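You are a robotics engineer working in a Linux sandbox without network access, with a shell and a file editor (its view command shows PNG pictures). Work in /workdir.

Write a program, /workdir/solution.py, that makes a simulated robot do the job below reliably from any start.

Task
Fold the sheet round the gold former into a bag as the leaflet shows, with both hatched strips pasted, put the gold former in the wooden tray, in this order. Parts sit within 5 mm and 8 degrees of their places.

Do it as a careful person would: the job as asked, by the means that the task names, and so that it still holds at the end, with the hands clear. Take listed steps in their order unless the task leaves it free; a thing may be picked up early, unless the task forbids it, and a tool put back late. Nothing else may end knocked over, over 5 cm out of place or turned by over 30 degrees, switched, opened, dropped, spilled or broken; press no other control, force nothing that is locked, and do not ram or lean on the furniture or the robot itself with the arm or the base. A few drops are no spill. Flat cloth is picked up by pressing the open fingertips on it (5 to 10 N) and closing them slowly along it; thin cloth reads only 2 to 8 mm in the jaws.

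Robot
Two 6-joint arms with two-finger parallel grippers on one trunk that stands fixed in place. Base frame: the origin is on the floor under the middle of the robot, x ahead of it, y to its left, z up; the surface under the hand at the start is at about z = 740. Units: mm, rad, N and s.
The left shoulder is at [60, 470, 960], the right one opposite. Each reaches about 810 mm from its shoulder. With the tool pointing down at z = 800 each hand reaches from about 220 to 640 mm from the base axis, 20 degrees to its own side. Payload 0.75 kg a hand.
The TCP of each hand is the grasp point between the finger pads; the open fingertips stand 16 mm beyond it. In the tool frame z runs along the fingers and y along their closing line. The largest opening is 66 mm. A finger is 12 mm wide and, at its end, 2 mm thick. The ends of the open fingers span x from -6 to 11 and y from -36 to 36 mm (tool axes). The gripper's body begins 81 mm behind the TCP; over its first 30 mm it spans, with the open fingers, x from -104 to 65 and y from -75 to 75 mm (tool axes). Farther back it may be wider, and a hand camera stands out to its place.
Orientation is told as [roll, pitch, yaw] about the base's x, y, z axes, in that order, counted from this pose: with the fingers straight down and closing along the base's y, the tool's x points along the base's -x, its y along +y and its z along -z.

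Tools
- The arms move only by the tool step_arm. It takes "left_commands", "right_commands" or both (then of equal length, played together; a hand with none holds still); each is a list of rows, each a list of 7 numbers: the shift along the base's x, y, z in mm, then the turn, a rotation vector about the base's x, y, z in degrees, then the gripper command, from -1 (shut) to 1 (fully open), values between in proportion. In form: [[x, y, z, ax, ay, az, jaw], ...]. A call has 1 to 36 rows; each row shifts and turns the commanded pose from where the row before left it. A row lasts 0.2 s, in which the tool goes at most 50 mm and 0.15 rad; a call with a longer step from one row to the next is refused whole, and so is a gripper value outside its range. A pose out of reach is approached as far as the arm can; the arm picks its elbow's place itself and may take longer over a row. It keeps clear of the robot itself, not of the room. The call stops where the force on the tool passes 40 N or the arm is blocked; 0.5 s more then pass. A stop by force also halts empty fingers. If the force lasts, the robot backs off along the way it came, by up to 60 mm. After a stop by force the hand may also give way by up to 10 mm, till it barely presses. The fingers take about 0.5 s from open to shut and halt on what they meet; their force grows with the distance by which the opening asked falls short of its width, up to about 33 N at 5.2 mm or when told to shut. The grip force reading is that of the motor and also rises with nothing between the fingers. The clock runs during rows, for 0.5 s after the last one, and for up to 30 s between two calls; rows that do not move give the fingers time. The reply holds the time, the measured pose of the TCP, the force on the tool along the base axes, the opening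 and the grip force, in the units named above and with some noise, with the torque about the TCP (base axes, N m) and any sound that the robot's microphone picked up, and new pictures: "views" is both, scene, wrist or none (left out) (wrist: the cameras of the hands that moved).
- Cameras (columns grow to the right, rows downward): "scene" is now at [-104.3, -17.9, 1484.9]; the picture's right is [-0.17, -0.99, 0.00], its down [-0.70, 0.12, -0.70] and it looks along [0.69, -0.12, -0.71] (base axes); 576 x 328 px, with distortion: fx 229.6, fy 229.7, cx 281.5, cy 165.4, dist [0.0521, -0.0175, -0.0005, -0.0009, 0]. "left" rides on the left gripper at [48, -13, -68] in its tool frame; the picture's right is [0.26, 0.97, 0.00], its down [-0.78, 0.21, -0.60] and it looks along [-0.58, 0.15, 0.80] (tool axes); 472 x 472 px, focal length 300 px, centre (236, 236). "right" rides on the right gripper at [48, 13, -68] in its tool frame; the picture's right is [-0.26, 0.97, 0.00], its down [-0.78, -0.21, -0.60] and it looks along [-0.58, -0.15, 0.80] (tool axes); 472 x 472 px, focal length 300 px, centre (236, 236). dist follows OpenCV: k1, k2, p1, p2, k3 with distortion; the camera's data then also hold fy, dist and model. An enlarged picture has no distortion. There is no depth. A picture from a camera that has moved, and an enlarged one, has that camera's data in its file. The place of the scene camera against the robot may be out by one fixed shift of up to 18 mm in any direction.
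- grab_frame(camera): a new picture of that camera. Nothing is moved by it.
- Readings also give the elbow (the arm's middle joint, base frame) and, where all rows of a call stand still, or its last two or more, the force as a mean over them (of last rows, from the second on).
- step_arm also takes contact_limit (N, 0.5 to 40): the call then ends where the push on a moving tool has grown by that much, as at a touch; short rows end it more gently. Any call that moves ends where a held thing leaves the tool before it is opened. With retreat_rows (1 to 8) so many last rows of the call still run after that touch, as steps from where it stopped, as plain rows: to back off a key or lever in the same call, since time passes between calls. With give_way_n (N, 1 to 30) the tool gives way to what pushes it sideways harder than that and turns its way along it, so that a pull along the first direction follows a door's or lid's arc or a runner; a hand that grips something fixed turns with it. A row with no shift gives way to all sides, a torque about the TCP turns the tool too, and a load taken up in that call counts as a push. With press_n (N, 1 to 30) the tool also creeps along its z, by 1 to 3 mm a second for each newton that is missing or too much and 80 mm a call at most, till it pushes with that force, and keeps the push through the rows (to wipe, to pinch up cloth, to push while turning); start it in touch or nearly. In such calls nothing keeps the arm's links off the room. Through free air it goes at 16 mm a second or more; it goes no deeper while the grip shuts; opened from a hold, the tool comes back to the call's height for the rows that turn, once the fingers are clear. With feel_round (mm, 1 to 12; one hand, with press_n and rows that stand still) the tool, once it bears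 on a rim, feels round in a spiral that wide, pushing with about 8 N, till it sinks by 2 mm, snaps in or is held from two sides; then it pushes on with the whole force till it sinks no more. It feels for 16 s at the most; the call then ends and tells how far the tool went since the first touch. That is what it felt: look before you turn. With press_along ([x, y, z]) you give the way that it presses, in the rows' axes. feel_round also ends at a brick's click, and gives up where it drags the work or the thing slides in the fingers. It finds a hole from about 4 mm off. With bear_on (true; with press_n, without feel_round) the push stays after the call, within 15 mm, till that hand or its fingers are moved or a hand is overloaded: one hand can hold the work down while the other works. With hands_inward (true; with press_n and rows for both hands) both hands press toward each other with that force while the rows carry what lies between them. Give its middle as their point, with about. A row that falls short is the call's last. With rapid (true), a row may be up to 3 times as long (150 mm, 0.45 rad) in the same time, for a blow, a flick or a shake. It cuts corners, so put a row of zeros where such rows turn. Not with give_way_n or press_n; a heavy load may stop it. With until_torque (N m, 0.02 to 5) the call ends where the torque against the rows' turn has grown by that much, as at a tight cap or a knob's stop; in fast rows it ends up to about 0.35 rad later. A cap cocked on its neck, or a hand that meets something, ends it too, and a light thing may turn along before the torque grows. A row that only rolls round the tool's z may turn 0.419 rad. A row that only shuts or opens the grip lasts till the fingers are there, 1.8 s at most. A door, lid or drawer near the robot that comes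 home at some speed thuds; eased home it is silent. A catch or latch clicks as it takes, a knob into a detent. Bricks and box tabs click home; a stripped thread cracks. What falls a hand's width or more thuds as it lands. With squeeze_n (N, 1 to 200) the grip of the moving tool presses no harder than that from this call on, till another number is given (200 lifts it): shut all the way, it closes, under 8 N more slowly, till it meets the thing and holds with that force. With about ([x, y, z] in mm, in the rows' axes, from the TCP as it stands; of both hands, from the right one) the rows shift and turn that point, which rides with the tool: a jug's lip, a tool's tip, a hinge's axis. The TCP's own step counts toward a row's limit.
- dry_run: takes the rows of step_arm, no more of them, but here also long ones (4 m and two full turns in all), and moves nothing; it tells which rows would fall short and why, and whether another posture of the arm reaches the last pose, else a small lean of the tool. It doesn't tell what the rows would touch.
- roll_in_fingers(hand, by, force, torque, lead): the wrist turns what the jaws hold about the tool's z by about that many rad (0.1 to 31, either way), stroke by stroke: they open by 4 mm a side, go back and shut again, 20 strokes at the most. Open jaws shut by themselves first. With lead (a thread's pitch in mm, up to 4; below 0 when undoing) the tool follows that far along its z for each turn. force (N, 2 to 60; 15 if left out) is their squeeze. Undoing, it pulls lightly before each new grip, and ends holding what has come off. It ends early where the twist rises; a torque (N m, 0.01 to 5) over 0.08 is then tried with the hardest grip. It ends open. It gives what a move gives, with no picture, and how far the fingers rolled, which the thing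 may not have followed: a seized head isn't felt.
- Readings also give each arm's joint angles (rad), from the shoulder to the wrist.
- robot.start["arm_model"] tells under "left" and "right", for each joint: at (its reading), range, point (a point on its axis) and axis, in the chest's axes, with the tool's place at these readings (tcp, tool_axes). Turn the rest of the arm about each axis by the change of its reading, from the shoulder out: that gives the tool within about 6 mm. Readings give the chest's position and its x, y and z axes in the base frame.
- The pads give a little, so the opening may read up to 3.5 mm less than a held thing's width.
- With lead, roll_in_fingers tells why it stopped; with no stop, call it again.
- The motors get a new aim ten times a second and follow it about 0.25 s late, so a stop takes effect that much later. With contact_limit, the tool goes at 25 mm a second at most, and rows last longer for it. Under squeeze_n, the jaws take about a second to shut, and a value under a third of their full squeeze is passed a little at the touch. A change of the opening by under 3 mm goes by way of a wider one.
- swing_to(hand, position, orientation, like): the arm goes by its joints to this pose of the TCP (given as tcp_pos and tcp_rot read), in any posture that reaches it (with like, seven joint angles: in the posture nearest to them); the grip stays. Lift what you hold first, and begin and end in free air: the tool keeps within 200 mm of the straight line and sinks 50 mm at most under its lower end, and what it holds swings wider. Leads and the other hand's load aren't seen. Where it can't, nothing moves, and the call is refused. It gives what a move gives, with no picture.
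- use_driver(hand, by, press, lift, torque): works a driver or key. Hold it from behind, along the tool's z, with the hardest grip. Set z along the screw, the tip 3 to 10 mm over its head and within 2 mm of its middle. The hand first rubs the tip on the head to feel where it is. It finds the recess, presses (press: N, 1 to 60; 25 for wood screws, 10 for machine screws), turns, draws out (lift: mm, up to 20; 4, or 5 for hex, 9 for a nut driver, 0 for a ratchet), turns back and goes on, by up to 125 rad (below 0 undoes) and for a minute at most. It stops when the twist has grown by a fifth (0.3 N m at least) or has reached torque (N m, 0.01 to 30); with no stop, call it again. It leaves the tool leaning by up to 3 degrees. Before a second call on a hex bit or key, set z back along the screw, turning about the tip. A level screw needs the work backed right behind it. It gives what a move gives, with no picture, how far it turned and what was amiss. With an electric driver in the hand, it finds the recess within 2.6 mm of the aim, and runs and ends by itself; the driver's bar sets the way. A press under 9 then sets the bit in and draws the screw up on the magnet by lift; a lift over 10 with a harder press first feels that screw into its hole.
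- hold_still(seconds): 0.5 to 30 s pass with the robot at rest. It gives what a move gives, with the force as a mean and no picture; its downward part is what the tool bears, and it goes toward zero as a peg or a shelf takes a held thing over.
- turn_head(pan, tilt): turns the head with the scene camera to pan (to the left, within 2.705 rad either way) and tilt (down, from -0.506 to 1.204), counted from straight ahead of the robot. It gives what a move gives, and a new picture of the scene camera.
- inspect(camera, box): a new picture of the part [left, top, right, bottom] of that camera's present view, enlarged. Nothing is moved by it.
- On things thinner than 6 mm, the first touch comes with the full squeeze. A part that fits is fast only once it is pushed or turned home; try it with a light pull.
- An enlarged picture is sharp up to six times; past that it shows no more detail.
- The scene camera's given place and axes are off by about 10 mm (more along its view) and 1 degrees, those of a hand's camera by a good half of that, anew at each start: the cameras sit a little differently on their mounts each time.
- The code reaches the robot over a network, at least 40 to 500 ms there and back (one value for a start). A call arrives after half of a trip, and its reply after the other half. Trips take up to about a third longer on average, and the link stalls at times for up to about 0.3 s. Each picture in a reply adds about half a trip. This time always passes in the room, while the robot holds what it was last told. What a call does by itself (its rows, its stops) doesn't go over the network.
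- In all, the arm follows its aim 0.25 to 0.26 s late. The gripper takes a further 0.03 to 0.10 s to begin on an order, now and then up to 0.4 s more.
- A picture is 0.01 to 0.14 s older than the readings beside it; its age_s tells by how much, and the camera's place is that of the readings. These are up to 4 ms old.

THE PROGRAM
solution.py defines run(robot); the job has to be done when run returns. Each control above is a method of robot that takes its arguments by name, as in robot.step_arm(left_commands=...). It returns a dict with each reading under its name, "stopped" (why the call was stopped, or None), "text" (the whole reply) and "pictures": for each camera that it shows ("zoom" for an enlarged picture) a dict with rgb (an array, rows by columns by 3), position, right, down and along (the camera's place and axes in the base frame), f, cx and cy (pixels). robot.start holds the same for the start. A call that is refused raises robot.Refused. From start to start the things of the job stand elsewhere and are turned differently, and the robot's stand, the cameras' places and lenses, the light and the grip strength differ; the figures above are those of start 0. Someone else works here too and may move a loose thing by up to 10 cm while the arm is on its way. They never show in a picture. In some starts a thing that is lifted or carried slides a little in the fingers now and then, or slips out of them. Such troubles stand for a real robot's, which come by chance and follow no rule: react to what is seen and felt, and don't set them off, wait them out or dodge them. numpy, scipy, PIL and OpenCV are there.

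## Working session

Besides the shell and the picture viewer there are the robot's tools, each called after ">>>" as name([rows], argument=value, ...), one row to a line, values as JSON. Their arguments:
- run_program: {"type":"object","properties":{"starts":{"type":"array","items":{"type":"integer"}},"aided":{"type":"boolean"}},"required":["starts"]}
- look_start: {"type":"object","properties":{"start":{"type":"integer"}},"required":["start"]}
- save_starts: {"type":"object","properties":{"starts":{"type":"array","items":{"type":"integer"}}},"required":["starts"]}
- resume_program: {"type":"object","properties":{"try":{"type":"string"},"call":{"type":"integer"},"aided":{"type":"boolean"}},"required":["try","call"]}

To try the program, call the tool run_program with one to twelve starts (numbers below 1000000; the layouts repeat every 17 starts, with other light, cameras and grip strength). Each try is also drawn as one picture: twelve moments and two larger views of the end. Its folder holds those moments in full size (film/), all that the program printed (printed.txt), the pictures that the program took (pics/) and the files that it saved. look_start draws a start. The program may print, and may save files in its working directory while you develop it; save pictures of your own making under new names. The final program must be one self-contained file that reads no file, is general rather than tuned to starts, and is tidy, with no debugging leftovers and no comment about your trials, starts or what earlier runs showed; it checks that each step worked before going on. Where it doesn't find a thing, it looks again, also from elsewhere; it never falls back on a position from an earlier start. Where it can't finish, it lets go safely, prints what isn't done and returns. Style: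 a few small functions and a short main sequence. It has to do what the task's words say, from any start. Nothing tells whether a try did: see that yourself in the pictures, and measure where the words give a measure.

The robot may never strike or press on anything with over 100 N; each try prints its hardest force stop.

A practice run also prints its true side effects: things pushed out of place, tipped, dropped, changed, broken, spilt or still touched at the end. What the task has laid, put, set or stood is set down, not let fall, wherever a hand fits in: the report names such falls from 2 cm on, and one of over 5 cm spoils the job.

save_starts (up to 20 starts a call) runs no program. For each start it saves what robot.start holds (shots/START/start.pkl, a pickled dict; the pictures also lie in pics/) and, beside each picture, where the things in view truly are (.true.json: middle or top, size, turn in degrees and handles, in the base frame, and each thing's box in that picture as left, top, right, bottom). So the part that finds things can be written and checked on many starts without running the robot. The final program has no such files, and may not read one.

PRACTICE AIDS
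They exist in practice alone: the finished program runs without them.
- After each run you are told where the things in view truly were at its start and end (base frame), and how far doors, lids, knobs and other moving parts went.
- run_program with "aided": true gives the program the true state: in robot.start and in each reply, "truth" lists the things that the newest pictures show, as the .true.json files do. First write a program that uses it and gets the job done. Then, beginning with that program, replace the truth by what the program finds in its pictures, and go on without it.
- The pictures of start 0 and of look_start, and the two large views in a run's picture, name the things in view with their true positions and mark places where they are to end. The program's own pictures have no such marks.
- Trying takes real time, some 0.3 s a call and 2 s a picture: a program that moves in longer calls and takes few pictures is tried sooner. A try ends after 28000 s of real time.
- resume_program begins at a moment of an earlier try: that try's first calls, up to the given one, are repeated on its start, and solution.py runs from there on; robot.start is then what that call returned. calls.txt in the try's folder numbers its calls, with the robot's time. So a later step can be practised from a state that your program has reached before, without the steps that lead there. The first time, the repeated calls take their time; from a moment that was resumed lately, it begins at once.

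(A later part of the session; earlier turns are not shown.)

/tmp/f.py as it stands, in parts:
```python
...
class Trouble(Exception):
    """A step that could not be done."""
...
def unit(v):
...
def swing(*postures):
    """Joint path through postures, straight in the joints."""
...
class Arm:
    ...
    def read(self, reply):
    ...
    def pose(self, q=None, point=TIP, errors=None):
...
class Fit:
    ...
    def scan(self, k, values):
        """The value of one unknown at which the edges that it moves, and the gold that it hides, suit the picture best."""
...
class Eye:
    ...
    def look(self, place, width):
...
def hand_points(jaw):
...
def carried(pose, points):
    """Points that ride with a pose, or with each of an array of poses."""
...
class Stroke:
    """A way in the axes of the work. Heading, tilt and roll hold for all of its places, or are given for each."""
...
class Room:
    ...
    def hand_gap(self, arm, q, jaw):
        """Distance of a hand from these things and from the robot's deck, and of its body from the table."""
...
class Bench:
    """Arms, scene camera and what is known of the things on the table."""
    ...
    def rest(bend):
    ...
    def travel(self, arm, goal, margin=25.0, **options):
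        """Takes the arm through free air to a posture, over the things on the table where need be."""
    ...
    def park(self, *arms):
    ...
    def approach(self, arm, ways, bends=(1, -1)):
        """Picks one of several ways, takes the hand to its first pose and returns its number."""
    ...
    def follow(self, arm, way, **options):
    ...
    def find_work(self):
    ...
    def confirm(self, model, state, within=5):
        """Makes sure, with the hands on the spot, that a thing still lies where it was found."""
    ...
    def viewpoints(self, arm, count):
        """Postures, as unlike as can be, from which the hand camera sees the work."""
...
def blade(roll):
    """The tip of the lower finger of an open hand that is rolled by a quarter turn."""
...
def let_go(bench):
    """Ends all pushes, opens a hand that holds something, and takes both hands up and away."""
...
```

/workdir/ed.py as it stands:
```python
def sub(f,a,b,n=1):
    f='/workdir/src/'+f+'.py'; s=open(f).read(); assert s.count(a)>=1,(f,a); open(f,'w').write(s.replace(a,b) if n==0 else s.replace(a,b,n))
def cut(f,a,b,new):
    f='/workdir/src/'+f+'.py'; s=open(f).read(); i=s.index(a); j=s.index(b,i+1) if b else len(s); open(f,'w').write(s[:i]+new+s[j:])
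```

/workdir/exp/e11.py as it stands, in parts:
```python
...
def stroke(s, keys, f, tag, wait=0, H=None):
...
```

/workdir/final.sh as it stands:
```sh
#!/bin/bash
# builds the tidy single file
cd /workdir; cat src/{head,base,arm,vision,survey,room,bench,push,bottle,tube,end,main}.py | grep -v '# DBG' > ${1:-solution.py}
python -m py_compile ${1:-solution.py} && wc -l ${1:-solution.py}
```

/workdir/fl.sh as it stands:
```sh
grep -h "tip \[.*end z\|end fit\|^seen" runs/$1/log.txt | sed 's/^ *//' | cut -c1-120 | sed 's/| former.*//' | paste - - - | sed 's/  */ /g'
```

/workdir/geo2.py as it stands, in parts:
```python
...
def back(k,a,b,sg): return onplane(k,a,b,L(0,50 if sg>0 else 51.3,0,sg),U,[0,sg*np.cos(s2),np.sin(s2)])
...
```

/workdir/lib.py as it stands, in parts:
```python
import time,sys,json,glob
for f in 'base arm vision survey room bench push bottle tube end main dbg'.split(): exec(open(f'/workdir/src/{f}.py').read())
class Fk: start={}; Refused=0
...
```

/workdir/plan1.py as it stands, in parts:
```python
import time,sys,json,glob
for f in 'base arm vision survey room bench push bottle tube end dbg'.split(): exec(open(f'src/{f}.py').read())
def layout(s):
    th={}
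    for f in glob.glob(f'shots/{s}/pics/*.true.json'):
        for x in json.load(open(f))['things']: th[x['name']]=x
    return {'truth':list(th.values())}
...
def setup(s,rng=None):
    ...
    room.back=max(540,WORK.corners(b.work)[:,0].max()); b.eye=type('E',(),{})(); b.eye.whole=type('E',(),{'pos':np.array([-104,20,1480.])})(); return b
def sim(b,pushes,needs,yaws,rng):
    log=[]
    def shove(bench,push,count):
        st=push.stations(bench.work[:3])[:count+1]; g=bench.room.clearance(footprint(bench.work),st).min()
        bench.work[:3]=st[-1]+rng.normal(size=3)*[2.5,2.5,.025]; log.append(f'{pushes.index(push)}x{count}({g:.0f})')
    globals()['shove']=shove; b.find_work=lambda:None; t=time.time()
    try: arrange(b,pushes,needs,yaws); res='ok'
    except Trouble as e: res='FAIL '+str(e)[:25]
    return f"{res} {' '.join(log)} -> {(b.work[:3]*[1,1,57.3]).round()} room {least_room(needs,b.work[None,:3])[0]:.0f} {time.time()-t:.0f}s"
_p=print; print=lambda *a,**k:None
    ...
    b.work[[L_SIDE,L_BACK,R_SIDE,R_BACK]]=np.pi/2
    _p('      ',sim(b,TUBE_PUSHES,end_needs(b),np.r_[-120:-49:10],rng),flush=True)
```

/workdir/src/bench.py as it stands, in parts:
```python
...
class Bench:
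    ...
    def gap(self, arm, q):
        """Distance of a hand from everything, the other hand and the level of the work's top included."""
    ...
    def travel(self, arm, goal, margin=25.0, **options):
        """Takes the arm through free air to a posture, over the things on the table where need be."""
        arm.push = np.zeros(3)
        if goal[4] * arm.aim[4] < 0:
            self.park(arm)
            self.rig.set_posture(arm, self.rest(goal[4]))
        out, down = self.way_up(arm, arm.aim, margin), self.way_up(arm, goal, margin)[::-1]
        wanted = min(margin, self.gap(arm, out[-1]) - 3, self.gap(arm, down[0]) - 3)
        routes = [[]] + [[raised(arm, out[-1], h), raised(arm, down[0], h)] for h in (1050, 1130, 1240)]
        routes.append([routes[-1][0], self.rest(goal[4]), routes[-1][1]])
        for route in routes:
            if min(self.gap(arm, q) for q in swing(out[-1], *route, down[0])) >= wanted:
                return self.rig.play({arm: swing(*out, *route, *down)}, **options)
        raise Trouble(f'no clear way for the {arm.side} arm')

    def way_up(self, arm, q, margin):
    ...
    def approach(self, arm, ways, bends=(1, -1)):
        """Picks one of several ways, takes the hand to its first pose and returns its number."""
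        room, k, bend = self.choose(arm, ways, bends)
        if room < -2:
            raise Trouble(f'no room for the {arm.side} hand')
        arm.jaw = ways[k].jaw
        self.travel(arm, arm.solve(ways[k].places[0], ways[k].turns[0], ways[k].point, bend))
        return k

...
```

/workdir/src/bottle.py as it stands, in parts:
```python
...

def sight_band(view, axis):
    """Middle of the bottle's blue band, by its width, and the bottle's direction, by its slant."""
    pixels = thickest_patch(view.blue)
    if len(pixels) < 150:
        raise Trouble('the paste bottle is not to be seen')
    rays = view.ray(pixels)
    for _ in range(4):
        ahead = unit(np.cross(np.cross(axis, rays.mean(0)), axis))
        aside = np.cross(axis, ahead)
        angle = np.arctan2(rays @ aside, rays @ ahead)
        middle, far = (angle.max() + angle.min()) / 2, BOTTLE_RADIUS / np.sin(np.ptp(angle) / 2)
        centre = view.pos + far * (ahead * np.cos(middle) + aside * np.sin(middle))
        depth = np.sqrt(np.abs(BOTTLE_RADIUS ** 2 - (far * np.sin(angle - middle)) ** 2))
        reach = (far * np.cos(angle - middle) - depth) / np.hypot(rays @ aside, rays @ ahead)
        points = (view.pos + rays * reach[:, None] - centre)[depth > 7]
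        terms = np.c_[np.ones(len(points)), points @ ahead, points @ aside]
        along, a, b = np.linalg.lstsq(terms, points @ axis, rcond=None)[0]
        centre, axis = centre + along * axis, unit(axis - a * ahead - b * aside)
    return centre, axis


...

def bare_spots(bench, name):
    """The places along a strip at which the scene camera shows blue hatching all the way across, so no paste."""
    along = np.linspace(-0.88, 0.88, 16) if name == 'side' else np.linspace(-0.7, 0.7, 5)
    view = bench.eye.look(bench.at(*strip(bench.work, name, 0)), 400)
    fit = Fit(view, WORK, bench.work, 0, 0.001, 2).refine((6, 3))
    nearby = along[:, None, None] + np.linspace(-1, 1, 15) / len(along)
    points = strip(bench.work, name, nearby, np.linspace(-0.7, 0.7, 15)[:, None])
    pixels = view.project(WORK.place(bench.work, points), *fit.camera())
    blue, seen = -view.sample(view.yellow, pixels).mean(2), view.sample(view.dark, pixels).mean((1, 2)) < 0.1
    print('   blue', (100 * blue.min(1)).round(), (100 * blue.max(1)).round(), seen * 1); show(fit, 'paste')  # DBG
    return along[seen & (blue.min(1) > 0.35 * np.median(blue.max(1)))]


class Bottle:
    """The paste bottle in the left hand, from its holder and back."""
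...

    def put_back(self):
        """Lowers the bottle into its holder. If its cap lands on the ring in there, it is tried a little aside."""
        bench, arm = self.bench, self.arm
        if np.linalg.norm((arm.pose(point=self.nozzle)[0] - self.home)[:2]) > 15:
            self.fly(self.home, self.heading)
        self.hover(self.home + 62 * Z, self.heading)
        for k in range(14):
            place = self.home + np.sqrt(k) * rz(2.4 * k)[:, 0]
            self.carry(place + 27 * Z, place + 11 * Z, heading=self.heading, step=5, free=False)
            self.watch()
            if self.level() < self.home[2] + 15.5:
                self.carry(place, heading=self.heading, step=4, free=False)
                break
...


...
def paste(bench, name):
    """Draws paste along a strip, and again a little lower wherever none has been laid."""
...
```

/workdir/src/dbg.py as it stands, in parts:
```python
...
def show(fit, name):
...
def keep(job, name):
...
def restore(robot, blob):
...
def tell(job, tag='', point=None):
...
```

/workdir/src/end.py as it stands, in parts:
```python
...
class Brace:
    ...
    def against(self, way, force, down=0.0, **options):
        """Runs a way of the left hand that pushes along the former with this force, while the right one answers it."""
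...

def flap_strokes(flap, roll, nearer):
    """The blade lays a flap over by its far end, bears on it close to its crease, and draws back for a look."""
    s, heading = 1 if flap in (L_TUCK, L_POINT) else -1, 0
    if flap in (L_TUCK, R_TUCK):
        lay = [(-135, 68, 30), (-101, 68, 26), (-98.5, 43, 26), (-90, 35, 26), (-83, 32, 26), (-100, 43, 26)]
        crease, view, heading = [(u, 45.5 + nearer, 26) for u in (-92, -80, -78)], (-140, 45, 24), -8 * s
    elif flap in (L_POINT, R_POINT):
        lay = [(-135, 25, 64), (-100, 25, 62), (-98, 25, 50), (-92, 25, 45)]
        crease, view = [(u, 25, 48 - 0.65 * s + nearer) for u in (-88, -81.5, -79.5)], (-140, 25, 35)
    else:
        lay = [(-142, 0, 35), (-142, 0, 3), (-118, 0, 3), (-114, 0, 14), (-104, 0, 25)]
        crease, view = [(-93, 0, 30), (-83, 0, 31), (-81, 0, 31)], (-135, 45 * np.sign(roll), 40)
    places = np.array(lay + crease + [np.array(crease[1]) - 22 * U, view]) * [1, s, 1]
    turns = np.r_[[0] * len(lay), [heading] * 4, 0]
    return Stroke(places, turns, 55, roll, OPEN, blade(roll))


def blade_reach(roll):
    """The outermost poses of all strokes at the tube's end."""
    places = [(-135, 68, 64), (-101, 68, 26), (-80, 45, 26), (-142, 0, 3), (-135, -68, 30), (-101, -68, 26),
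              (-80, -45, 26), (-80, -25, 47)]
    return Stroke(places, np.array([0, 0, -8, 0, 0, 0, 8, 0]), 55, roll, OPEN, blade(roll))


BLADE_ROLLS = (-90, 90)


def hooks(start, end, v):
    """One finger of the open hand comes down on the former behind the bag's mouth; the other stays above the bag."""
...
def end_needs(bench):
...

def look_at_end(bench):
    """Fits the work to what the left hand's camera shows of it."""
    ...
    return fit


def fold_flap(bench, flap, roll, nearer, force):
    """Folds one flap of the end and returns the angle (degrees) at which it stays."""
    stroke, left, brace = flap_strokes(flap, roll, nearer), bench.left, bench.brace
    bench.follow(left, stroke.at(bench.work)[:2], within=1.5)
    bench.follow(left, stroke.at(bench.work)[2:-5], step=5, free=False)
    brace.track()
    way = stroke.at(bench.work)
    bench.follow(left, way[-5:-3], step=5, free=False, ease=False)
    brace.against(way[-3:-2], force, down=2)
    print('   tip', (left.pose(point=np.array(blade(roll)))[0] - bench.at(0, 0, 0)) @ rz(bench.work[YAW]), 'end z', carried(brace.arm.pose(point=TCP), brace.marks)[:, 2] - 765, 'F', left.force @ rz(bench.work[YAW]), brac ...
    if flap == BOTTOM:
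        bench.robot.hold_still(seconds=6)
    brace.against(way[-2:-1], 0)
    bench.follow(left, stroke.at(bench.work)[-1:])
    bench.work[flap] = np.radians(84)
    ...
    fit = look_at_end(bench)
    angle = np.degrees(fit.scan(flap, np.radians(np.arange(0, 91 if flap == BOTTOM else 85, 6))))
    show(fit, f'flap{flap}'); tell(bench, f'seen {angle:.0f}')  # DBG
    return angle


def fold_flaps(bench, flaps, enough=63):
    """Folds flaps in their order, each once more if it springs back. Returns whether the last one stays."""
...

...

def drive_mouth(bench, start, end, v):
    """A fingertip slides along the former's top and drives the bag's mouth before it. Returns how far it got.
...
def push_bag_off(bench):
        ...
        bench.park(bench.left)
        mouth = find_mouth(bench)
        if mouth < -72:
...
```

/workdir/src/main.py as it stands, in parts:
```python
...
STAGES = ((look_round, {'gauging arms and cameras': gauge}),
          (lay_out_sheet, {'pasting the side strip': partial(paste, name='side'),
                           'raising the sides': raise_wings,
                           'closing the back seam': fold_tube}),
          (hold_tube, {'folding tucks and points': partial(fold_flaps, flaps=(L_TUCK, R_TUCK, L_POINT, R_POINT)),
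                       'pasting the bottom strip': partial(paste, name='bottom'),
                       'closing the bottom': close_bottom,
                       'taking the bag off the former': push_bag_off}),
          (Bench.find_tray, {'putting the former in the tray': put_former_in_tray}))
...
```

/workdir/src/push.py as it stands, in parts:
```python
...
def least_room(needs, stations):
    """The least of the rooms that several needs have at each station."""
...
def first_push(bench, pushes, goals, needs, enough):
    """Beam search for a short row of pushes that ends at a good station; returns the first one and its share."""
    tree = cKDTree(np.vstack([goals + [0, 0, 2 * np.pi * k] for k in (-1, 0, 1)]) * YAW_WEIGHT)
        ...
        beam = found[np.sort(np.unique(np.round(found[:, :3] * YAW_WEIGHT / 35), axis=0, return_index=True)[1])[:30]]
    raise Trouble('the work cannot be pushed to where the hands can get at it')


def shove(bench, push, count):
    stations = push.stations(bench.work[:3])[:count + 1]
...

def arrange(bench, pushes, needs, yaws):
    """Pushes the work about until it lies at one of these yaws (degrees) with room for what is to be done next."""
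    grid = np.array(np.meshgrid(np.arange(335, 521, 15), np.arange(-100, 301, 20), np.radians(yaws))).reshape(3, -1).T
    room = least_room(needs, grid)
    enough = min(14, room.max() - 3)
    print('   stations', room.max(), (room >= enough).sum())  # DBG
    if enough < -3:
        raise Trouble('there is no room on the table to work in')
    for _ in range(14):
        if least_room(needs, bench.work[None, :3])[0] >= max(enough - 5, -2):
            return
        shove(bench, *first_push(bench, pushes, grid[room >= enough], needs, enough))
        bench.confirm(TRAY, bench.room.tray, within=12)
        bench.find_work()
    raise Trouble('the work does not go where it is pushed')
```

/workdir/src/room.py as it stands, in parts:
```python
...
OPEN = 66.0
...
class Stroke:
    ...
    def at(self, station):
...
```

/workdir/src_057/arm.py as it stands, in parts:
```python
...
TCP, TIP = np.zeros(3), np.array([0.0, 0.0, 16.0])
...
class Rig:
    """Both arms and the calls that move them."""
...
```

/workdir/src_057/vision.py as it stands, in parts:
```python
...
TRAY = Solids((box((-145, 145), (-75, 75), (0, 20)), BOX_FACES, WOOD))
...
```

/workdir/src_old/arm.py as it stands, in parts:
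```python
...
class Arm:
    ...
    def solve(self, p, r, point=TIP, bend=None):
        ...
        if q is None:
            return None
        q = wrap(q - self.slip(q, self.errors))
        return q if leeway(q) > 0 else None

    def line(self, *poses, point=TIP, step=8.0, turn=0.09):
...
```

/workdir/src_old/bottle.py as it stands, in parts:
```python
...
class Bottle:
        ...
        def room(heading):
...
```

```bash
cd /workdir
cat > e.py <<'X'
from ed import *
sub('end', "48 - 0.65 * s + nearer", "46.7 - 0.65 * s + nearer")
cut('end', 'def fold_flaps(', 'def drive_mouth(', '''def fold_flaps(bench, *flaps):
    """Folds flaps in their order, each again and harder if it springs back."""
    roll = BLADE_ROLLS[bench.approach(bench.left, [blade_reach(roll).at(bench.work) for roll in BLADE_ROLLS])]
    for flap in flaps:
        force, enough = PRESSES[flap]
        angles = (fold_flap(bench, flap, roll, nearer, force + more) for nearer, more in ((0, 0), (1.5, 3), (-1, 4)))
        if not any(angle > enough for angle in angles):
            raise Trouble('a flap springs back')
    bench.park(bench.left)


def close_end(bench):
    """The bottom strip is pasted last, so that its paste is fresh when the flap comes up."""
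    fold_flaps(bench, L_TUCK, R_TUCK, L_POINT, R_POINT)
    tell(bench, '== flaps'); keep(bench, 'flaps')  # DBG
    paste(bench, 'bottom')
    fold_flaps(bench, BOTTOM)


''')
sub('end', "BLADE_ROLLS = (-90, 90)\n", """BLADE_ROLLS = (-90, 90)
# For each flap the force that sets it, and the least angle (degrees) at which it must stay.
PRESSES = {L_TUCK: (17, 63), R_TUCK: (17, 63), L_POINT: (21, 63), R_POINT: (23, 63), BOTTOM: (14, 80)}
""")
sub('end', '''    angle = np.degrees(fit.scan(flap, np.radians(np.arange(0, 91 if flap == BOTTOM else 85, 6))))
    show(fit, f'flap{flap}'); tell(bench, f'seen {angle:.0f}')  # DBG
    return angle
''', '''    bench.work[flap] = fit.scan(flap, np.radians(np.arange(0, 91 if flap == BOTTOM else 85, 6)))
    show(fit, f'flap{flap}'); tell(bench, f'seen {57.3 * bench.work[flap]:.0f}')  # DBG
    return np.degrees(bench.work[flap])
''')
cut('main', "          (hold_tube, {", "                           'taking the bag off", "          (hold_tube, {'folding and pasting the bottom': close_end,\n")
sub('bench', '''        for route in routes:
            if min(self.gap(arm, q) for q in swing(out[-1], *route, down[0])) >= wanted:
                return self.rig.play({arm: swing(*out, *route, *down)}, **options)
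        raise Trouble(f'no clear way for the {arm.side} arm')
''', '''        lacks = [max(wanted - min(self.gap(arm, q) for q in swing(out[-1], *route, down[0])), 0) for route in routes]
        if min(lacks): print('   lacks', np.array(lacks), wanted)  # DBG
        if min(lacks) > margin / 2:
            raise Trouble(f'no clear way for the {arm.side} arm')
        return self.rig.play({arm: swing(*out, *routes[np.argmin(lacks)], *down)}, **options)
''')
X
python e.py; cat > t.py <<'X'
exec(open('plan1.py').read().split("if __name__")[0])
class Fk: start={}; Refused=0
b0=restore(Fk(),'runs/059_start28/k009.pkl')
print=_p
for s in range(17*4):
    rng=np.random.default_rng(s); b=setup(s%17); b.work[:2]+=rng.normal(size=2)*8; b.room.holder[:2]+=rng.normal(size=2)*8
    b.rig=type('R',(),{})()
    def play(paths,**k):
        for a,p in paths.items(): a.q=a.aim=p[-1]
    b.rig.play=play
    for arm,a0,n in ((b.left,b0.left,9),(b.right,b0.right,7)):
        arm.mount=a0.mount; vs=b.viewpoints(arm,n); arm.errors[:6]=rng.normal(size=6)*[.015,.015,.015,.03,.04,.06]
        try:
            for q in vs: t=time.time(); b.travel(arm,q,margin=42); t=time.time()-t
            b.park(arm)
        except Trouble as e: _p(s,s%17,arm.side,e, arm.aim, q); arm.q=arm.aim=b.rest(1)
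_p(t)
X
python t.py
```

```text
11 11 left no clear way for the left arm [ 1.2 -0.6  2.7 -0.6  0.6  0.7] [-0.4 -0.2  2.7  1.1  1.   2.6]
16 16 left no clear way for the left arm [ 0.9 -0.6  2.8 -0.9  0.5 -0. ] [-0.5 -0.2  2.7  1.1  1.   2.6]
28 11 left no clear way for the left arm [ 1.2 -0.6  2.7 -0.6  0.6  0.7] [-0.3 -0.2  2.7  1.1  1.   2.6]
33 16 left no clear way for the left arm [ 0.9 -0.5  2.8 -1.   0.4 -0. ] [-0.5 -0.2  2.7  1.1  1.   2.7]
45 11 left no clear way for the left arm [ 1.2 -0.6  2.7 -0.6  0.6  0.6] [-0.3 -0.2  2.7  1.1  1.   2.6]
50 16 left no clear way for the left arm [ 0.9 -0.5  2.8 -1.   0.4 -0. ] [-0.5 -0.2  2.7  1.2  1.   2.7]
62 11 left no clear way for the left arm [ 1.2 -0.6  2.7 -0.6  0.6  0.6] [-0.3 -0.2  2.7  1.1  1.   2.6]
67 16 left no clear way for the left arm [ 0.9 -0.5  2.8 -0.9  0.5 -0. ] [-0.5 -0.2  2.7  1.1  1.   2.6]
0.01588296890258789Traceback (most recent call last):
  File "/workdir/e.py", line 34, in <module>
    cut('main', "          (hold_tube, {", "                           'taking the bag off", "          (hold_tube, {'folding and pasting the bottom': close_end,\n")
    ~~~^^^^^^^^^^^^^^^^^^^^^^^^^^^^^^^^^^^^^^^^^^^^^^^^^^^^^^^^^^^^^^^^^^^^^^^^^^^^^^^^^^^^^^^^^^^^^^^^^^^^^^^^^^^^^^^^^^^^^^^^^^^^^^^^^^^^^^^^^^^^^^^^^^^^^^^^^^^^^^
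  File "/workdir/ed.py", line 4, in cut
    f='/workdir/src/'+f+'.py'; s=open(f).read(); i=s.index(a); j=s.index(b,i+1) if b else len(s); open(f,'w').write(s[:i]+new+s[j:])
                                                                 ~~~~~~~^^^^^^^
ValueError: substring not found
```

```bash
cd /workdir; tail -22 src/main.py; python - <<'X'
s=open('e.py').read()
i=s.index("sub('bench'")
open('e.py','w').write("from ed import *\n"+s[i:])
X
python e.py; python t.py
```

```text
    return left


STAGES = ((look_round, {'gauging arms and cameras': gauge}),
          (lay_out_sheet, {'pasting the side strip': partial(paste, name='side'),
                           'raising the sides': raise_wings,
                           'closing the back seam': fold_tube}),
          (hold_tube, {'folding tucks and points': partial(fold_flaps, flaps=(L_TUCK, R_TUCK, L_POINT, R_POINT)),
                       'pasting the bottom strip': partial(paste, name='bottom'),
                       'closing the bottom': close_bottom,
                       'taking the bag off the former': push_bag_off}),
          (Bench.find_tray, {'putting the former in the tray': put_former_in_tray}))


def run(robot):
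    bench = Bench(robot)
    for k, (prepare, steps) in enumerate(STAGES):
        undone = carry_out(bench, prepare, steps)
        if undone:
            print('Not done:', ', '.join(undone + [name for _, later in STAGES[k + 1:] for name in later]))
            return
    print('The bag is folded and pasted, and the former lies in the tray.')
   lacks [24.7 30.3  5.2  0.1  0.1] 42
   lacks [30.3 40.6 14.3  9.8  9.8] 42
   lacks [ 1.9 44.6 14.3  9.8  9.8] 42
   lacks [26.6 37.5 15.8 10.2 10.2] 42
   lacks [ 3.5 39.3 15.8 10.2 10.2] 42
   lacks [35.  36.4  6.1  8.   8. ] 42
   lacks [26.3 41.6 12.6 11.6 11.6] 42
   lacks [26.4 40.2 13.3 15.2 15.2] 42
   lacks [ 2.4 40.2 13.3 15.2 15.2] 42
   lacks [24.3 49.1 17.7 20.4 20.4] 42
   lacks [20.8 36.4  9.   9.5  9.5] 42
0.14648866653442383
```

```bash
cd /workdir; cat > e.py <<'X'
from ed import *
cut('main', "          (hold_tube, {", "                       'taking the bag off", "          (hold_tube, {'folding and pasting the bottom': close_end,\n")
X
python e.py; cat > sim.py <<'X'
# kinematic dry run of the whole job with stubbed senses: sim.py seeds...
import time,sys,json,glob
for f in 'base arm vision survey room bench push bottle tube end main dbg'.split(): exec(compile(''.join(l if '# DBG' not in l else '\n' for l in open(f'src/{f}.py')),f'src/{f}.py','exec'))
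src=open('plan1.py').read(); exec(src[src.index('def layout'):src.index('def sim(')])
print=builtins.print
class Fk: start={}; Refused=KeyError
b0=restore(Fk(),'runs/059_start28/k009.pkl')
def one(s):
    rng=np.random.default_rng(s); b=setup(s%17,rng); log=[]; n=rng.normal
    b.room.holder=np.r_[b.room.holder[:2]+n(size=2)*3,0]; b.room.tray+=n(size=3)*[3,3,.01]; b.work[:3]+=n(size=3)*[3,3,.01]
    rig=b.rig=Rig.__new__(Rig); rig.left,rig.right=b.arms; b.move,b.grip=rig.move,None; worst=[99,'']; calls=[0]
    for a,a0 in zip(b.arms,b0.arms): a.mount=a0.mount; a.width=66; a.force=np.zeros(3); a.push=np.zeros(3)
    def play(paths,**k):
        calls[0]+=max(map(len,paths.values()))+6
        for a,p in paths.items():
            g=b.room.hand_gap(a,np.array(p),max(a.jaw,a.width if a.jaw==0 and a.held else 0)).min()
            if g<worst[0] and not (a is b.left and any(f.name in('take','put_back','fly') for f in traceback.extract_stack())): worst[:]=g,a.side+':'+'/'.join(f.name for f in traceback.extract_stack()[2:-1])
            a.q=a.aim=p[-1]
        d=cdist(*[carried(a.pose(point=TCP),hand_points(a.jaw)) for a in b.arms]).min()
        if d<12: log.append(f'HANDS{d:.0f}')
    def grip(a,o): a.jaw=o; a.held=o==0; a.width=o or 28; return a.width
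    def setp(a,q): a.q=a.aim=q
    for a in b.arms: a.held=False
    rig.play=play; b.grip=grip; rig.set_posture=setp
    b.robot=type('R',(),{'hold_still':lambda *a,**k:None,'Refused':KeyError})()
    def fw(): b.work[:3]+=n(size=3)*[2.5,2.5,.025]
    b.find_work=fw; b.find_tray=b.find_holder=lambda:None; b.confirm=lambda *a,**k:None; b.hand_view=lambda *a,**k:None
    b.search=lambda *a,**k:type('F',(),{'state':b.work[:3].copy()})
    G=globals(); G['sight_band']=lambda v,ax:(np.r_[b.room.holder[:2],857],ax) if ax[2]==-1 else (Bottle.NOZZLE-101*unit(Bottle.NOZZLE),unit(Bottle.NOZZLE))
    G['bare_spots']=lambda *a:[]; m=iter([83,83,-77]); G['find_mouth']=lambda *a:next(m)
    G['look_at_end']=lambda *a:type('F',(),{'scan':lambda k,v:v[-1],'share':1})
    sh=G.setdefault('shove0',shove)
    def sh2(bench,push,count): log.append('p'); sh(bench,push,count)
    G['shove']=sh2
    try:
        for prepare,steps in STAGES[1:]:
            if prepare is not Bench.find_tray: prepare(b)
            log.append(str((b.work[:3]*[1,1,57.3]).round().astype(int)))
            for f in steps.values(): f(b)
            let_go(b)
        res='ok'
    except Trouble as e: res='FAIL '+str(e)+' '+'/'.join(f.name for f in traceback.extract_tb(e.__traceback__)[1:])
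    print(s,s%17,res,''.join(log),f'gap {worst[0]:.0f} {worst[1] if worst[0]<3 else ""} {calls[0]/5:.0f}s',flush=True)
for s in map(int,sys.argv[1:]): one(s)
X
time (python sim.py $(seq 17 33) > p1.txt 2>&1 & python sim.py $(seq 34 50) > p2.txt 2>&1 & wait); cat p1.txt p2.txt | sort -k2 -n
```

```text
17 0 ok p[355 153   1]HANDS9pp[363 103 -86][363 103 -86] gap 5  433s
34 0 ok p[357 150   2]HANDS9pp[380 102 -84][380 102 -84] gap 9  435s
18 1 ok pp[367 126 -11]HANDS9ppp[341 100 -91][341 100 -91] gap 9  477s
35 1 ok ppp[377 138  -2]HANDS9ppp[354 118 -89][354 118 -89] gap 9  491s
19 2 ok p[ 456   20 -195]HANDS9pp[368  20 -97][368  20 -97] gap 9  440s
36 2 ok p[ 456   15 -195]HANDS9pp[394 -20 -93][394 -20 -93] gap 9  439s
20 3 ok pp[ 369   76 -169]HANDS9pp[373  18 -91][373  18 -91] gap 9  453s
37 3 ok pp[ 388   87 -166]HANDS9ppp[338  37 -88][338  37 -88] gap 5  485s
21 4 FAIL there is no room on the table to work in hold_tube/arrange p[352 173   9]HANDS9 gap 11  142s
38 4 ok p[341 180   7]HANDS9ppp[366 148 -73][366 148 -73] gap -18 left:close_end/fold_flaps/<genexpr>/<genexpr>/fold_flap/follow/move 466s
22 5 ok p[333 154  10]HANDS9ppp[400  66 -81][400  66 -81] gap 9  464s
39 5 ok p[341 148  15]HANDS9pp[ 410   81 -104][ 410   81 -104] gap 9  458s
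23 6 ok pp[401 159  -6]HANDS9pp[435 136 -83][435 136 -83] gap 7  469s
40 6 ok p[338 141   7]HANDS9pp[366  94 -83][366  94 -83] gap 9  446s
24 7 ok pp[401 115 -12]HANDS9pp[349 126 -91][349 126 -91] gap 9  456s
41 7 ok pp[401 123  -6]HANDS9pp[423  91 -75][423  91 -75] gap 8  455s
25 8 ok p[ 408  145 -194]HANDS9ppp[352 120 -85][352 120 -85] gap -1 left:close_end/fold_flaps/<genexpr>/<genexpr>/fold_flap/follow/move 452s
42 8 ok p[ 403  145 -191]HANDS9ppp[356 109 -84][356 109 -84] gap 9  451s
26 9 ok ppp[ 368   52 -168]HANDS9pp[ 380    0 -102]HANDS11HANDS11[ 380    0 -102] gap 9  482s
43 9 ok p[ 356   34 -166]HANDS9ppp[375   9 -78][375   9 -78] gap 6  451s
27 10 ok pp[ 395  103 -169]HANDS9pp[384  65 -92][384  65 -92] gap 9  453s
44 10 ok pp[ 384  106 -172]HANDS9pp[380  53 -86][380  53 -86] gap 9  448s
28 11 ok ppp[334 162   3]HANDS9pppp[ 345  113 -112][ 345  113 -112] gap 3 left:close_end/fold_flaps/<genexpr>/<genexpr>/fold_flap/follow/move 535s
45 11 ok pp[325 161   2]HANDS9pppp[ 338  130 -104][ 338  130 -104] gap -5 left:close_end/fold_flaps/<genexpr>/<genexpr>/fold_flap/follow/move 501s
29 12 ok ppp[ 380   84 -167]HANDS9pp[369  39 -89][369  39 -89] gap 9  466s
46 12 ok pp[ 397   96 -167]HANDS9pp[371  64 -89][371  64 -89] gap 5  445s
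30 13 ok p[ 457  181 -189]HANDS9pp[ 371  205 -102][ 371  205 -102] gap -3 right:raise_wings/together 445s
47 13 ok ppp[ 380  211 -188]HANDS9pp[ 438  188 -103]HANDS11HANDS11[ 438  188 -103] gap 3 right:raise_wings/together 495s
31 14 ok p[417 166 165]HANDS9pp[ 375  122 -103][ 375  122 -103] gap 9  450s
48 14 ok p[422 160 166]HANDS9pp[ 385  117 -101][ 385  117 -101] gap 9  439s
32 15 ok pp[395  93   8]HANDS9pp[412  43 -70][412  43 -70] gap 9  458s
49 15 ok pp[398 108   6]HANDS9pp[410  46 -75][410  46 -75] gap 9  457s
33 16 ok pppp[376 158   0]HANDS9pp[390 116 -73][390 116 -73] gap 9  503s
50 16 ok ppppp[363 171 177]HANDS9pp[343 100 -90][343 100 -90] gap 9  518s
real	2m46.698s
user	5m9.838s
sys	0m7.473s
```

```bash
cd /workdir; cat > t.py <<'X'
exec(open('plan1.py').read().split("if __name__")[0])
print=_p
for s in (4,11,13):
    b=setup(s); b.work[[L_SIDE,L_BACK,R_SIDE,R_BACK]]=np.pi/2; needs=end_needs(b)
    print(s,'yaw x sight lane brace hook blade paste')
    for yaw in range(-130,-44,8):
        grid=np.array(np.meshgrid(np.arange(300,521,8),np.arange(40,301,8),np.radians([yaw]))).reshape(3,-1).T
        R=np.array([n(grid) for n in needs]); k=R[2:].min(0).argmax(); print('  ',yaw,grid[k,:2],R[:,k].round())
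X
python t.py
```

```text
4 yaw x sight lane brace hook blade paste
   -130 [348.  80.] [ 27.  30.  -3. -32. -25.   4. -20.  60.]
   -122 [340. 136.] [35. 22. -2.  7. -5.  3. -3. 59.]
   -114 [372. 136.] [41. 54.  4. -3.  3. 18. -5. 53.]
   -106 [316. 152.] [46. -2. 13. 21. 12.  0.  2. 54.]
   -98 [316. 152.] [49. -2. 23.  9. 14. 10.  8. 53.]
   -90 [348. 144.] [50. 30. 34.  3. 11. 20.  0. 50.]
   -82 [436. 136.] [ 49. 118.  48.   1.  10.  38.   1.  49.]
   -74 [428. 136.] [ 46. 110.  61.   6.   8.  49.   7.  50.]
   -66 [388. 136.] [41. 70. 71. 26.  8. 22.  6. 53.]
   -58 [380. 112.] [ 35.  62.  86. -11.   2.  13. -15.  53.]
   -50 [372.  72.] [ 27.  54. 101. -40.   4.  -0. -39.  56.]
11 yaw x sight lane brace hook blade paste
   -130 [348.  64.] [ 27.  30.  -1. -32. -25.   4. -20.  59.]
   -122 [348.  96.] [35. 30.  3. 15. -2. 10.  1. 61.]
   -114 [364. 112.] [41. 46.  8.  6.  6. 20.  6. 60.]
   -106 [340. 120.] [46. 22. 18. 18. 10.  7.  8. 56.]
   -98 [300. 144.] [ 49. -18.  24.   3.  20.   0.   1.  52.]
   -90 [324. 128.] [50.  6. 37. 13. 10. 14. 11. 52.]
   -82 [340. 136.] [49. 22. 46.  8. 11. 13.  0. 52.]
   -74 [356. 136.] [46. 38. 58. -3. 11. 13. -4. 52.]
   -66 [380. 144.] [41. 62. 70. -3.  8. 16. -6. 45.]
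   -58 [364. 128.] [ 35.  46.  82. -20.   3.   6. -27.  52.]
   -50 [372.  72.] [ 27.  54. 101. -40.   4.  -0. -39.  56.]
13 yaw x sight lane brace hook blade paste
   -130 [372. 168.] [ 27.  54. -17. -15.  -2.   9.  17.  62.]
   -122 [340. 184.] [35. 22. -9. -5. -5.  3. 20. 57.]
   -114 [396. 184.] [41. 78. -6. -5.  4. 13. 20. 60.]
   -106 [348. 200.] [46. 30.  4. 15. 12.  9. 15. 55.]
   -98 [404. 192.] [49. 86. 14. 16. 14. 29. 16. 56.]
   -90 [324. 208.] [50.  6. 23. 29. 14. 14. 14. 52.]
   -82 [356. 216.] [49. 38. 33. 45. 16. 21. 17. 51.]
   -74 [372. 192.] [46. 54. 49. 24.  8. 20.  9. 51.]
   -66 [364. 176.] [ 41.  46.  63.  -4.   1.  13. -15.  51.]
   -58 [364. 128.] [ 35.  46.  82. -31.   3.   6. -27.  52.]
   -50 [364.  40.] [ 27.  46. 104. -60.   6.  -8. -40.  58.]
```

```bash
cd /workdir; cat > e.py <<'X'
from ed import *
cut('end', 'def flap_strokes(', 'BLADE_ROLLS = ', '''def flap_strokes(flap, roll, nearer):
    """The blade lays a flap over by its far end, bears on it close to its crease, and draws back for a look."""
    s, heading, tilt, view = 1 if flap in (L_TUCK, L_POINT) else -1, 0, 55, (-138, 0, 24)
    if flap in (L_TUCK, R_TUCK):
        lay = [(-130, 0, 66), (-101, 68, 66), (-101, 68, 24), (-98.5, 43, 24), (-90, 35, 24), (-83, 32, 24),
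               (-100, 43, 24)]
        crease, heading, tilt = [(u, 45.5 + nearer, 24) for u in (-92, -80, -78, -102)], -8 * s, 50
    elif flap in (L_POINT, R_POINT):
        lay = [(-130, 0, 64), (-112, 25, 64), (-100, 25, 62), (-98, 25, 50), (-92, 25, 45)]
        crease = [(u, 25, 46.7 - 0.65 * s + nearer) for u in (-88, -81.5, -79.5, -104)]
    else:
        lay = [(-142, 0, 35), (-142, 0, 15), (-140, 0, 3), (-118, 0, 3), (-114, 0, 14), (-104, 0, 25)]
        crease, view = [(u, 0, 31) for u in (-93, -83, -81, -105)], (-130, 40 * np.sign(roll), 50)
    places = np.array(lay + crease + [(-126, 0.6 * crease[3][1], crease[3][2] + 6), view]) * [1, s, 1]
    return Stroke(places, np.r_[[0] * len(lay), [heading] * 3, 0, 0, 0], tilt, roll, OPEN, blade(roll))


def blade_reach(roll):
    """The outermost poses of all strokes at the tube's end."""
    keys = np.array([(-130, 0, 66, 0, 55), (-101, 68, 24, 0, 50), (-80, 45, 24, -8, 50), (-126, 27, 30, 0, 50),
                     (-140, 0, 3, 0, 55), (-130, 40 * np.sign(roll), 50, 0, 55), (-126, -27, 30, 0, 50),
                     (-101, -68, 24, 0, 50), (-80, -45, 24, 8, 50), (-80, -25, 47, 0, 55)])
    return Stroke(keys[:, :3], keys[:, 3], keys[:, 4], roll, OPEN, blade(roll))


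''')
sub('end', '''stroke.at(bench.work)[:2], within=1.5)
    bench.follow(left, stroke.at(bench.work)[2:-5], step=5, free=False)''', '''stroke.at(bench.work)[:3], step=12, within=1.5)
    bench.follow(left, stroke.at(bench.work)[3:-6], step=5, free=False)''')
sub('end', 'way[-5:-3], step=5', 'way[-6:-4], step=5')
sub('end', 'brace.against(way[-3:-2], force', 'brace.against(way[-4:-3], force')
sub('end', '''    brace.against(way[-2:-1], 0)
    bench.follow(left, stroke.at(bench.work)[-1:])''', '''    brace.against(way[-3:-2], 0)
    bench.follow(left, stroke.at(bench.work)[-2:])''')
X
python e.py; python t.py
```

```text
4 yaw x sight lane brace hook blade paste
   -130 [348.  80.] [ 27.  30.  -3. -32. -25.   4.   3.  60.]
   -122 [348. 136.] [35. 30. -3. 10. -2. 10.  8. 58.]
   -114 [372. 136.] [41. 54.  4. -3.  3. 18.  5. 53.]
   -106 [316. 152.] [46. -2. 13. 21. 12.  0.  3. 54.]
   -98 [316. 152.] [49. -2. 23.  9. 14. 10. 10. 53.]
   -90 [348. 144.] [50. 30. 34.  3. 11. 20.  2. 50.]
   -82 [436. 136.] [ 49. 118.  48.   1.  10.  38.   2.  49.]
   -74 [420. 136.] [ 46. 102.  61.  14.   9.  50.  12.  50.]
   -66 [372. 136.] [41. 54. 70. 22. 10. 13.  3. 52.]
   -58 [372. 120.] [35. 54. 84.  2.  2. 13. -2. 52.]
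   -50 [372.  72.] [ 27.  54. 101. -40.   4.  -0. -16.  56.]
11 yaw x sight lane brace hook blade paste
   -130 [348.  64.] [ 27.  30.  -1. -32. -25.   4.   3.  59.]
   -122 [356. 104.] [35. 38.  1. 18.  0. 11.  6. 62.]
   -114 [364. 112.] [41. 46.  8.  6.  6. 20. 13. 60.]
   -106 [372. 128.] [46. 54. 15. 11. 10. 27. 11. 58.]
   -98 [300. 144.] [ 49. -18.  24.   3.  20.   0.   2.  52.]
   -90 [324. 128.] [50.  6. 37. 13. 10. 14. 11. 52.]
   -82 [340. 136.] [49. 22. 46.  8. 11. 13.  2. 52.]
   -74 [372. 144.] [46. 54. 57. -1. 11. 20. -1. 43.]
   -66 [380. 152.] [41. 62. 68. 20.  5. 16. -2. 38.]
   -58 [356. 128.] [ 35.  38.  81. -13.   6.  -2. -18.  51.]
   -50 [372.  72.] [ 27.  54. 101. -40.   4.  -0. -16.  56.]
13 yaw x sight lane brace hook blade paste
   -130 [372. 168.] [ 27.  54. -17. -15.  -2.   9.  20.  62.]
   -122 [340. 184.] [35. 22. -9. -5. -5.  3. 20. 57.]
   -114 [396. 184.] [41. 78. -6. -5.  4. 13. 20. 60.]
   -106 [348. 200.] [46. 30.  4. 15. 12.  9. 20. 55.]
   -98 [404. 192.] [49. 86. 14. 16. 14. 29. 20. 56.]
   -90 [324. 208.] [50.  6. 23. 29. 14. 14. 14. 52.]
   -82 [364. 208.] [49. 46. 34. 53. 16. 24. 16. 52.]
   -74 [364. 192.] [46. 46. 49. 20.  9. 15. 12. 51.]
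   -66 [364. 176.] [41. 46. 63. -4.  1. 13.  1. 51.]
   -58 [356. 136.] [ 35.  38.  80. -27.   3.  -2. -18.  51.]
   -50 [364.  40.] [ 27.  46. 104. -60.   6.  -8. -24.  58.]
```

```bash
cd /workdir; cat > e.py <<'X'
from ed import *
cut('push', 'def arrange(', None, '''def arrange(bench, pushes, needs, yaws):
    """Pushes the work about until it lies at one of these yaws (degrees) with room for what is to be done next."""
    grid = np.array(np.meshgrid(np.arange(330, 521, 13), np.arange(-80, 281, 13), np.radians(yaws))).reshape(3, -1).T
    room = least_room(needs, grid)
    enough = min(14, room.max() - 3)
    for _ in range(16):
        print('   stations', room.max(), enough, (room >= enough).sum(), least_room(needs, bench.work[None, :3]))  # DBG
        if least_room(needs, bench.work[None, :3])[0] >= max(enough - 4, -5):
            return
        plan = first_push(bench, pushes, grid[room >= enough], needs, max(enough, -4))
        enough -= 0.3 if plan else 4
        if plan:
            shove(bench, *plan)
            bench.confirm(TRAY, bench.room.tray, within=12)
            bench.find_work()
    raise Trouble('the work cannot be pushed to where the hands can get at it')
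''')
sub('push', "    raise Trouble('the work cannot be pushed to where the hands can get at it')\n\n\ndef shove", "    return None\n\n\ndef shove")
sub('push', "returns the first one and its share.", "gives the first one and its share, if any.")
sub('bench', "if room < -2:", "if room < -8:")
sub('main', "np.r_[-120:-49:10]", "np.r_[-118:-55:8]")
X
python e.py; sed -i 's/-120:-49:10/-118:-55:8/' plan1.py;  time (python sim.py 21 38 55 72 89 106 123 140 30 47 64 81 > p1.txt 2>&1 & python sim.py 28 45 62 79 96 113 130 25 42 33 50 67  > p2.txt 2>&1 & wait); cat p1.txt p2.txt | sort -k2 -n
```

```text
  dip = np.arccos((FORE ** 2 + d * d - UPPER ** 2) / (2 * FORE * d)) - rise
  lean = np.pi / 2 - rise - np.arccos((UPPER ** 2 + d * d - FORE ** 2) / (2 * UPPER * d))
src/base.py:86: RuntimeWarning: invalid value encountered in arccos
src/base.py:87: RuntimeWarning: invalid value encountered in arccos
106 4 ok p[345 176   9]HANDS9ppp[368 130 -65][368 130 -65] gap 2 left:close_end/fold_flaps/<genexpr>/<genexpr>/fold_flap/follow/move 460s
123 4 FAIL no room for the right hand put_former_in_tray/take_handle/approach p[342 179  10]HANDS9ppppp[376 126 -60][376 126 -60] gap 1 left:close_end/fold_flaps/<genexpr>/<genexpr>/fold_flap/follow/move 504s
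140 4 ok [346 164  -4]HANDS9ppp[327 144 -92]HANDS11HANDS11[327 144 -92] gap 2 left:close_end/fold_flaps/<genexpr>/<genexpr>/fold_flap/follow/move 441s
21 4 FAIL no room for the right hand put_former_in_tray/take_handle/approach p[352 173   9]HANDS9pp[391 160 -71][391 160 -71] gap -2 left:close_end/fold_flaps/<genexpr>/<genexpr>/fold_flap/follow/move 410s
38 4 FAIL no room for the right hand put_former_in_tray/take_handle/approach p[341 180   7]HANDS9ppppp[384 121 -60][384 121 -60] gap 6  486s
55 4 ok p[351 167  -6]HANDS9pppppppppp[329 139 -99]HANDS11HANDS11[329 139 -99] gap 4  599s
72 4 ok [352 165  -3]HANDS9pppp[331 143 -95]HANDS11HANDS11[331 143 -95] gap 9  453s
89 4 ok p[347 177   9]HANDS9ppp[375 137 -65][375 137 -65] gap 3 left:close_end/fold_flaps/<genexpr>/<genexpr>/fold_flap/follow/move 458s
25 8 ok p[ 408  145 -194]HANDS9ppp[ 386  118 -103][ 386  118 -103] gap 8  458s
42 8 ok p[ 403  145 -191]HANDS9pp[ 378  103 -107][ 378  103 -107] gap 9  439s
113 11 ok p[330 170  15]HANDS9pppp[329 127 -89]HANDS11HANDS11[329 127 -89] gap 9  493s
130 11 ok p[333 158  17]HANDS9pppp[ 357  124 -107][ 357  124 -107] gap 9  495s
28 11 ok p[333 172  15]HANDS9pppp[ 353  126 -105]HANDS11HANDS11[ 353  126 -105] gap 7  491s
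45 11 ok p[332 158  15]HANDS9pppp[ 365  125 -111][ 365  125 -111] gap 3  502s
62 11 ok p[340 167  12]HANDS9ppppppppp[ 352  125 -106][ 352  125 -106] gap 5  586s
79 11 ok p[330 161  13]HANDS9pppppp[ 358  126 -111]HANDS11HANDS11[ 358  126 -111] gap 6  541s
96 11 ok p[328 176  12]HANDS9ppppp[ 342  131 -111][ 342  131 -111] gap 9  523s
30 13 ok pp[ 397  192 -190]HANDS9ppp[429 211 -97][429 211 -97] gap -1 right:raise_wings/together 486s
47 13 ok ppp[ 339  237 -188]HANDS9ppppp[404 196 -98][404 196 -98] gap 7  544s
64 13 ok pp[ 413  188 -183]HANDS9ppp[417 205 -96][417 205 -96] gap -3 right:raise_wings/together 483s
81 13 ok pp[ 369  196 -183]HANDS9pppp[417 203 -94][417 203 -94] gap -1 right:raise_wings/together 496s
33 16 ok pppp[376 158   0]HANDS9pp[390 116 -73][390 116 -73] gap 9  502s
50 16 ok pppppp[358 150 170]HANDS9pp[339  82 -97]HANDS11HANDS11[339  82 -97] gap 9  531s
67 16 ok pppp[387 151  -5]HANDS9pp[407 131 -74][407 131 -74] gap -1 right:put_former_in_tray/follow/move 504s
real	2m45.332s
user	4m43.009s
sys	0m8.395s
```

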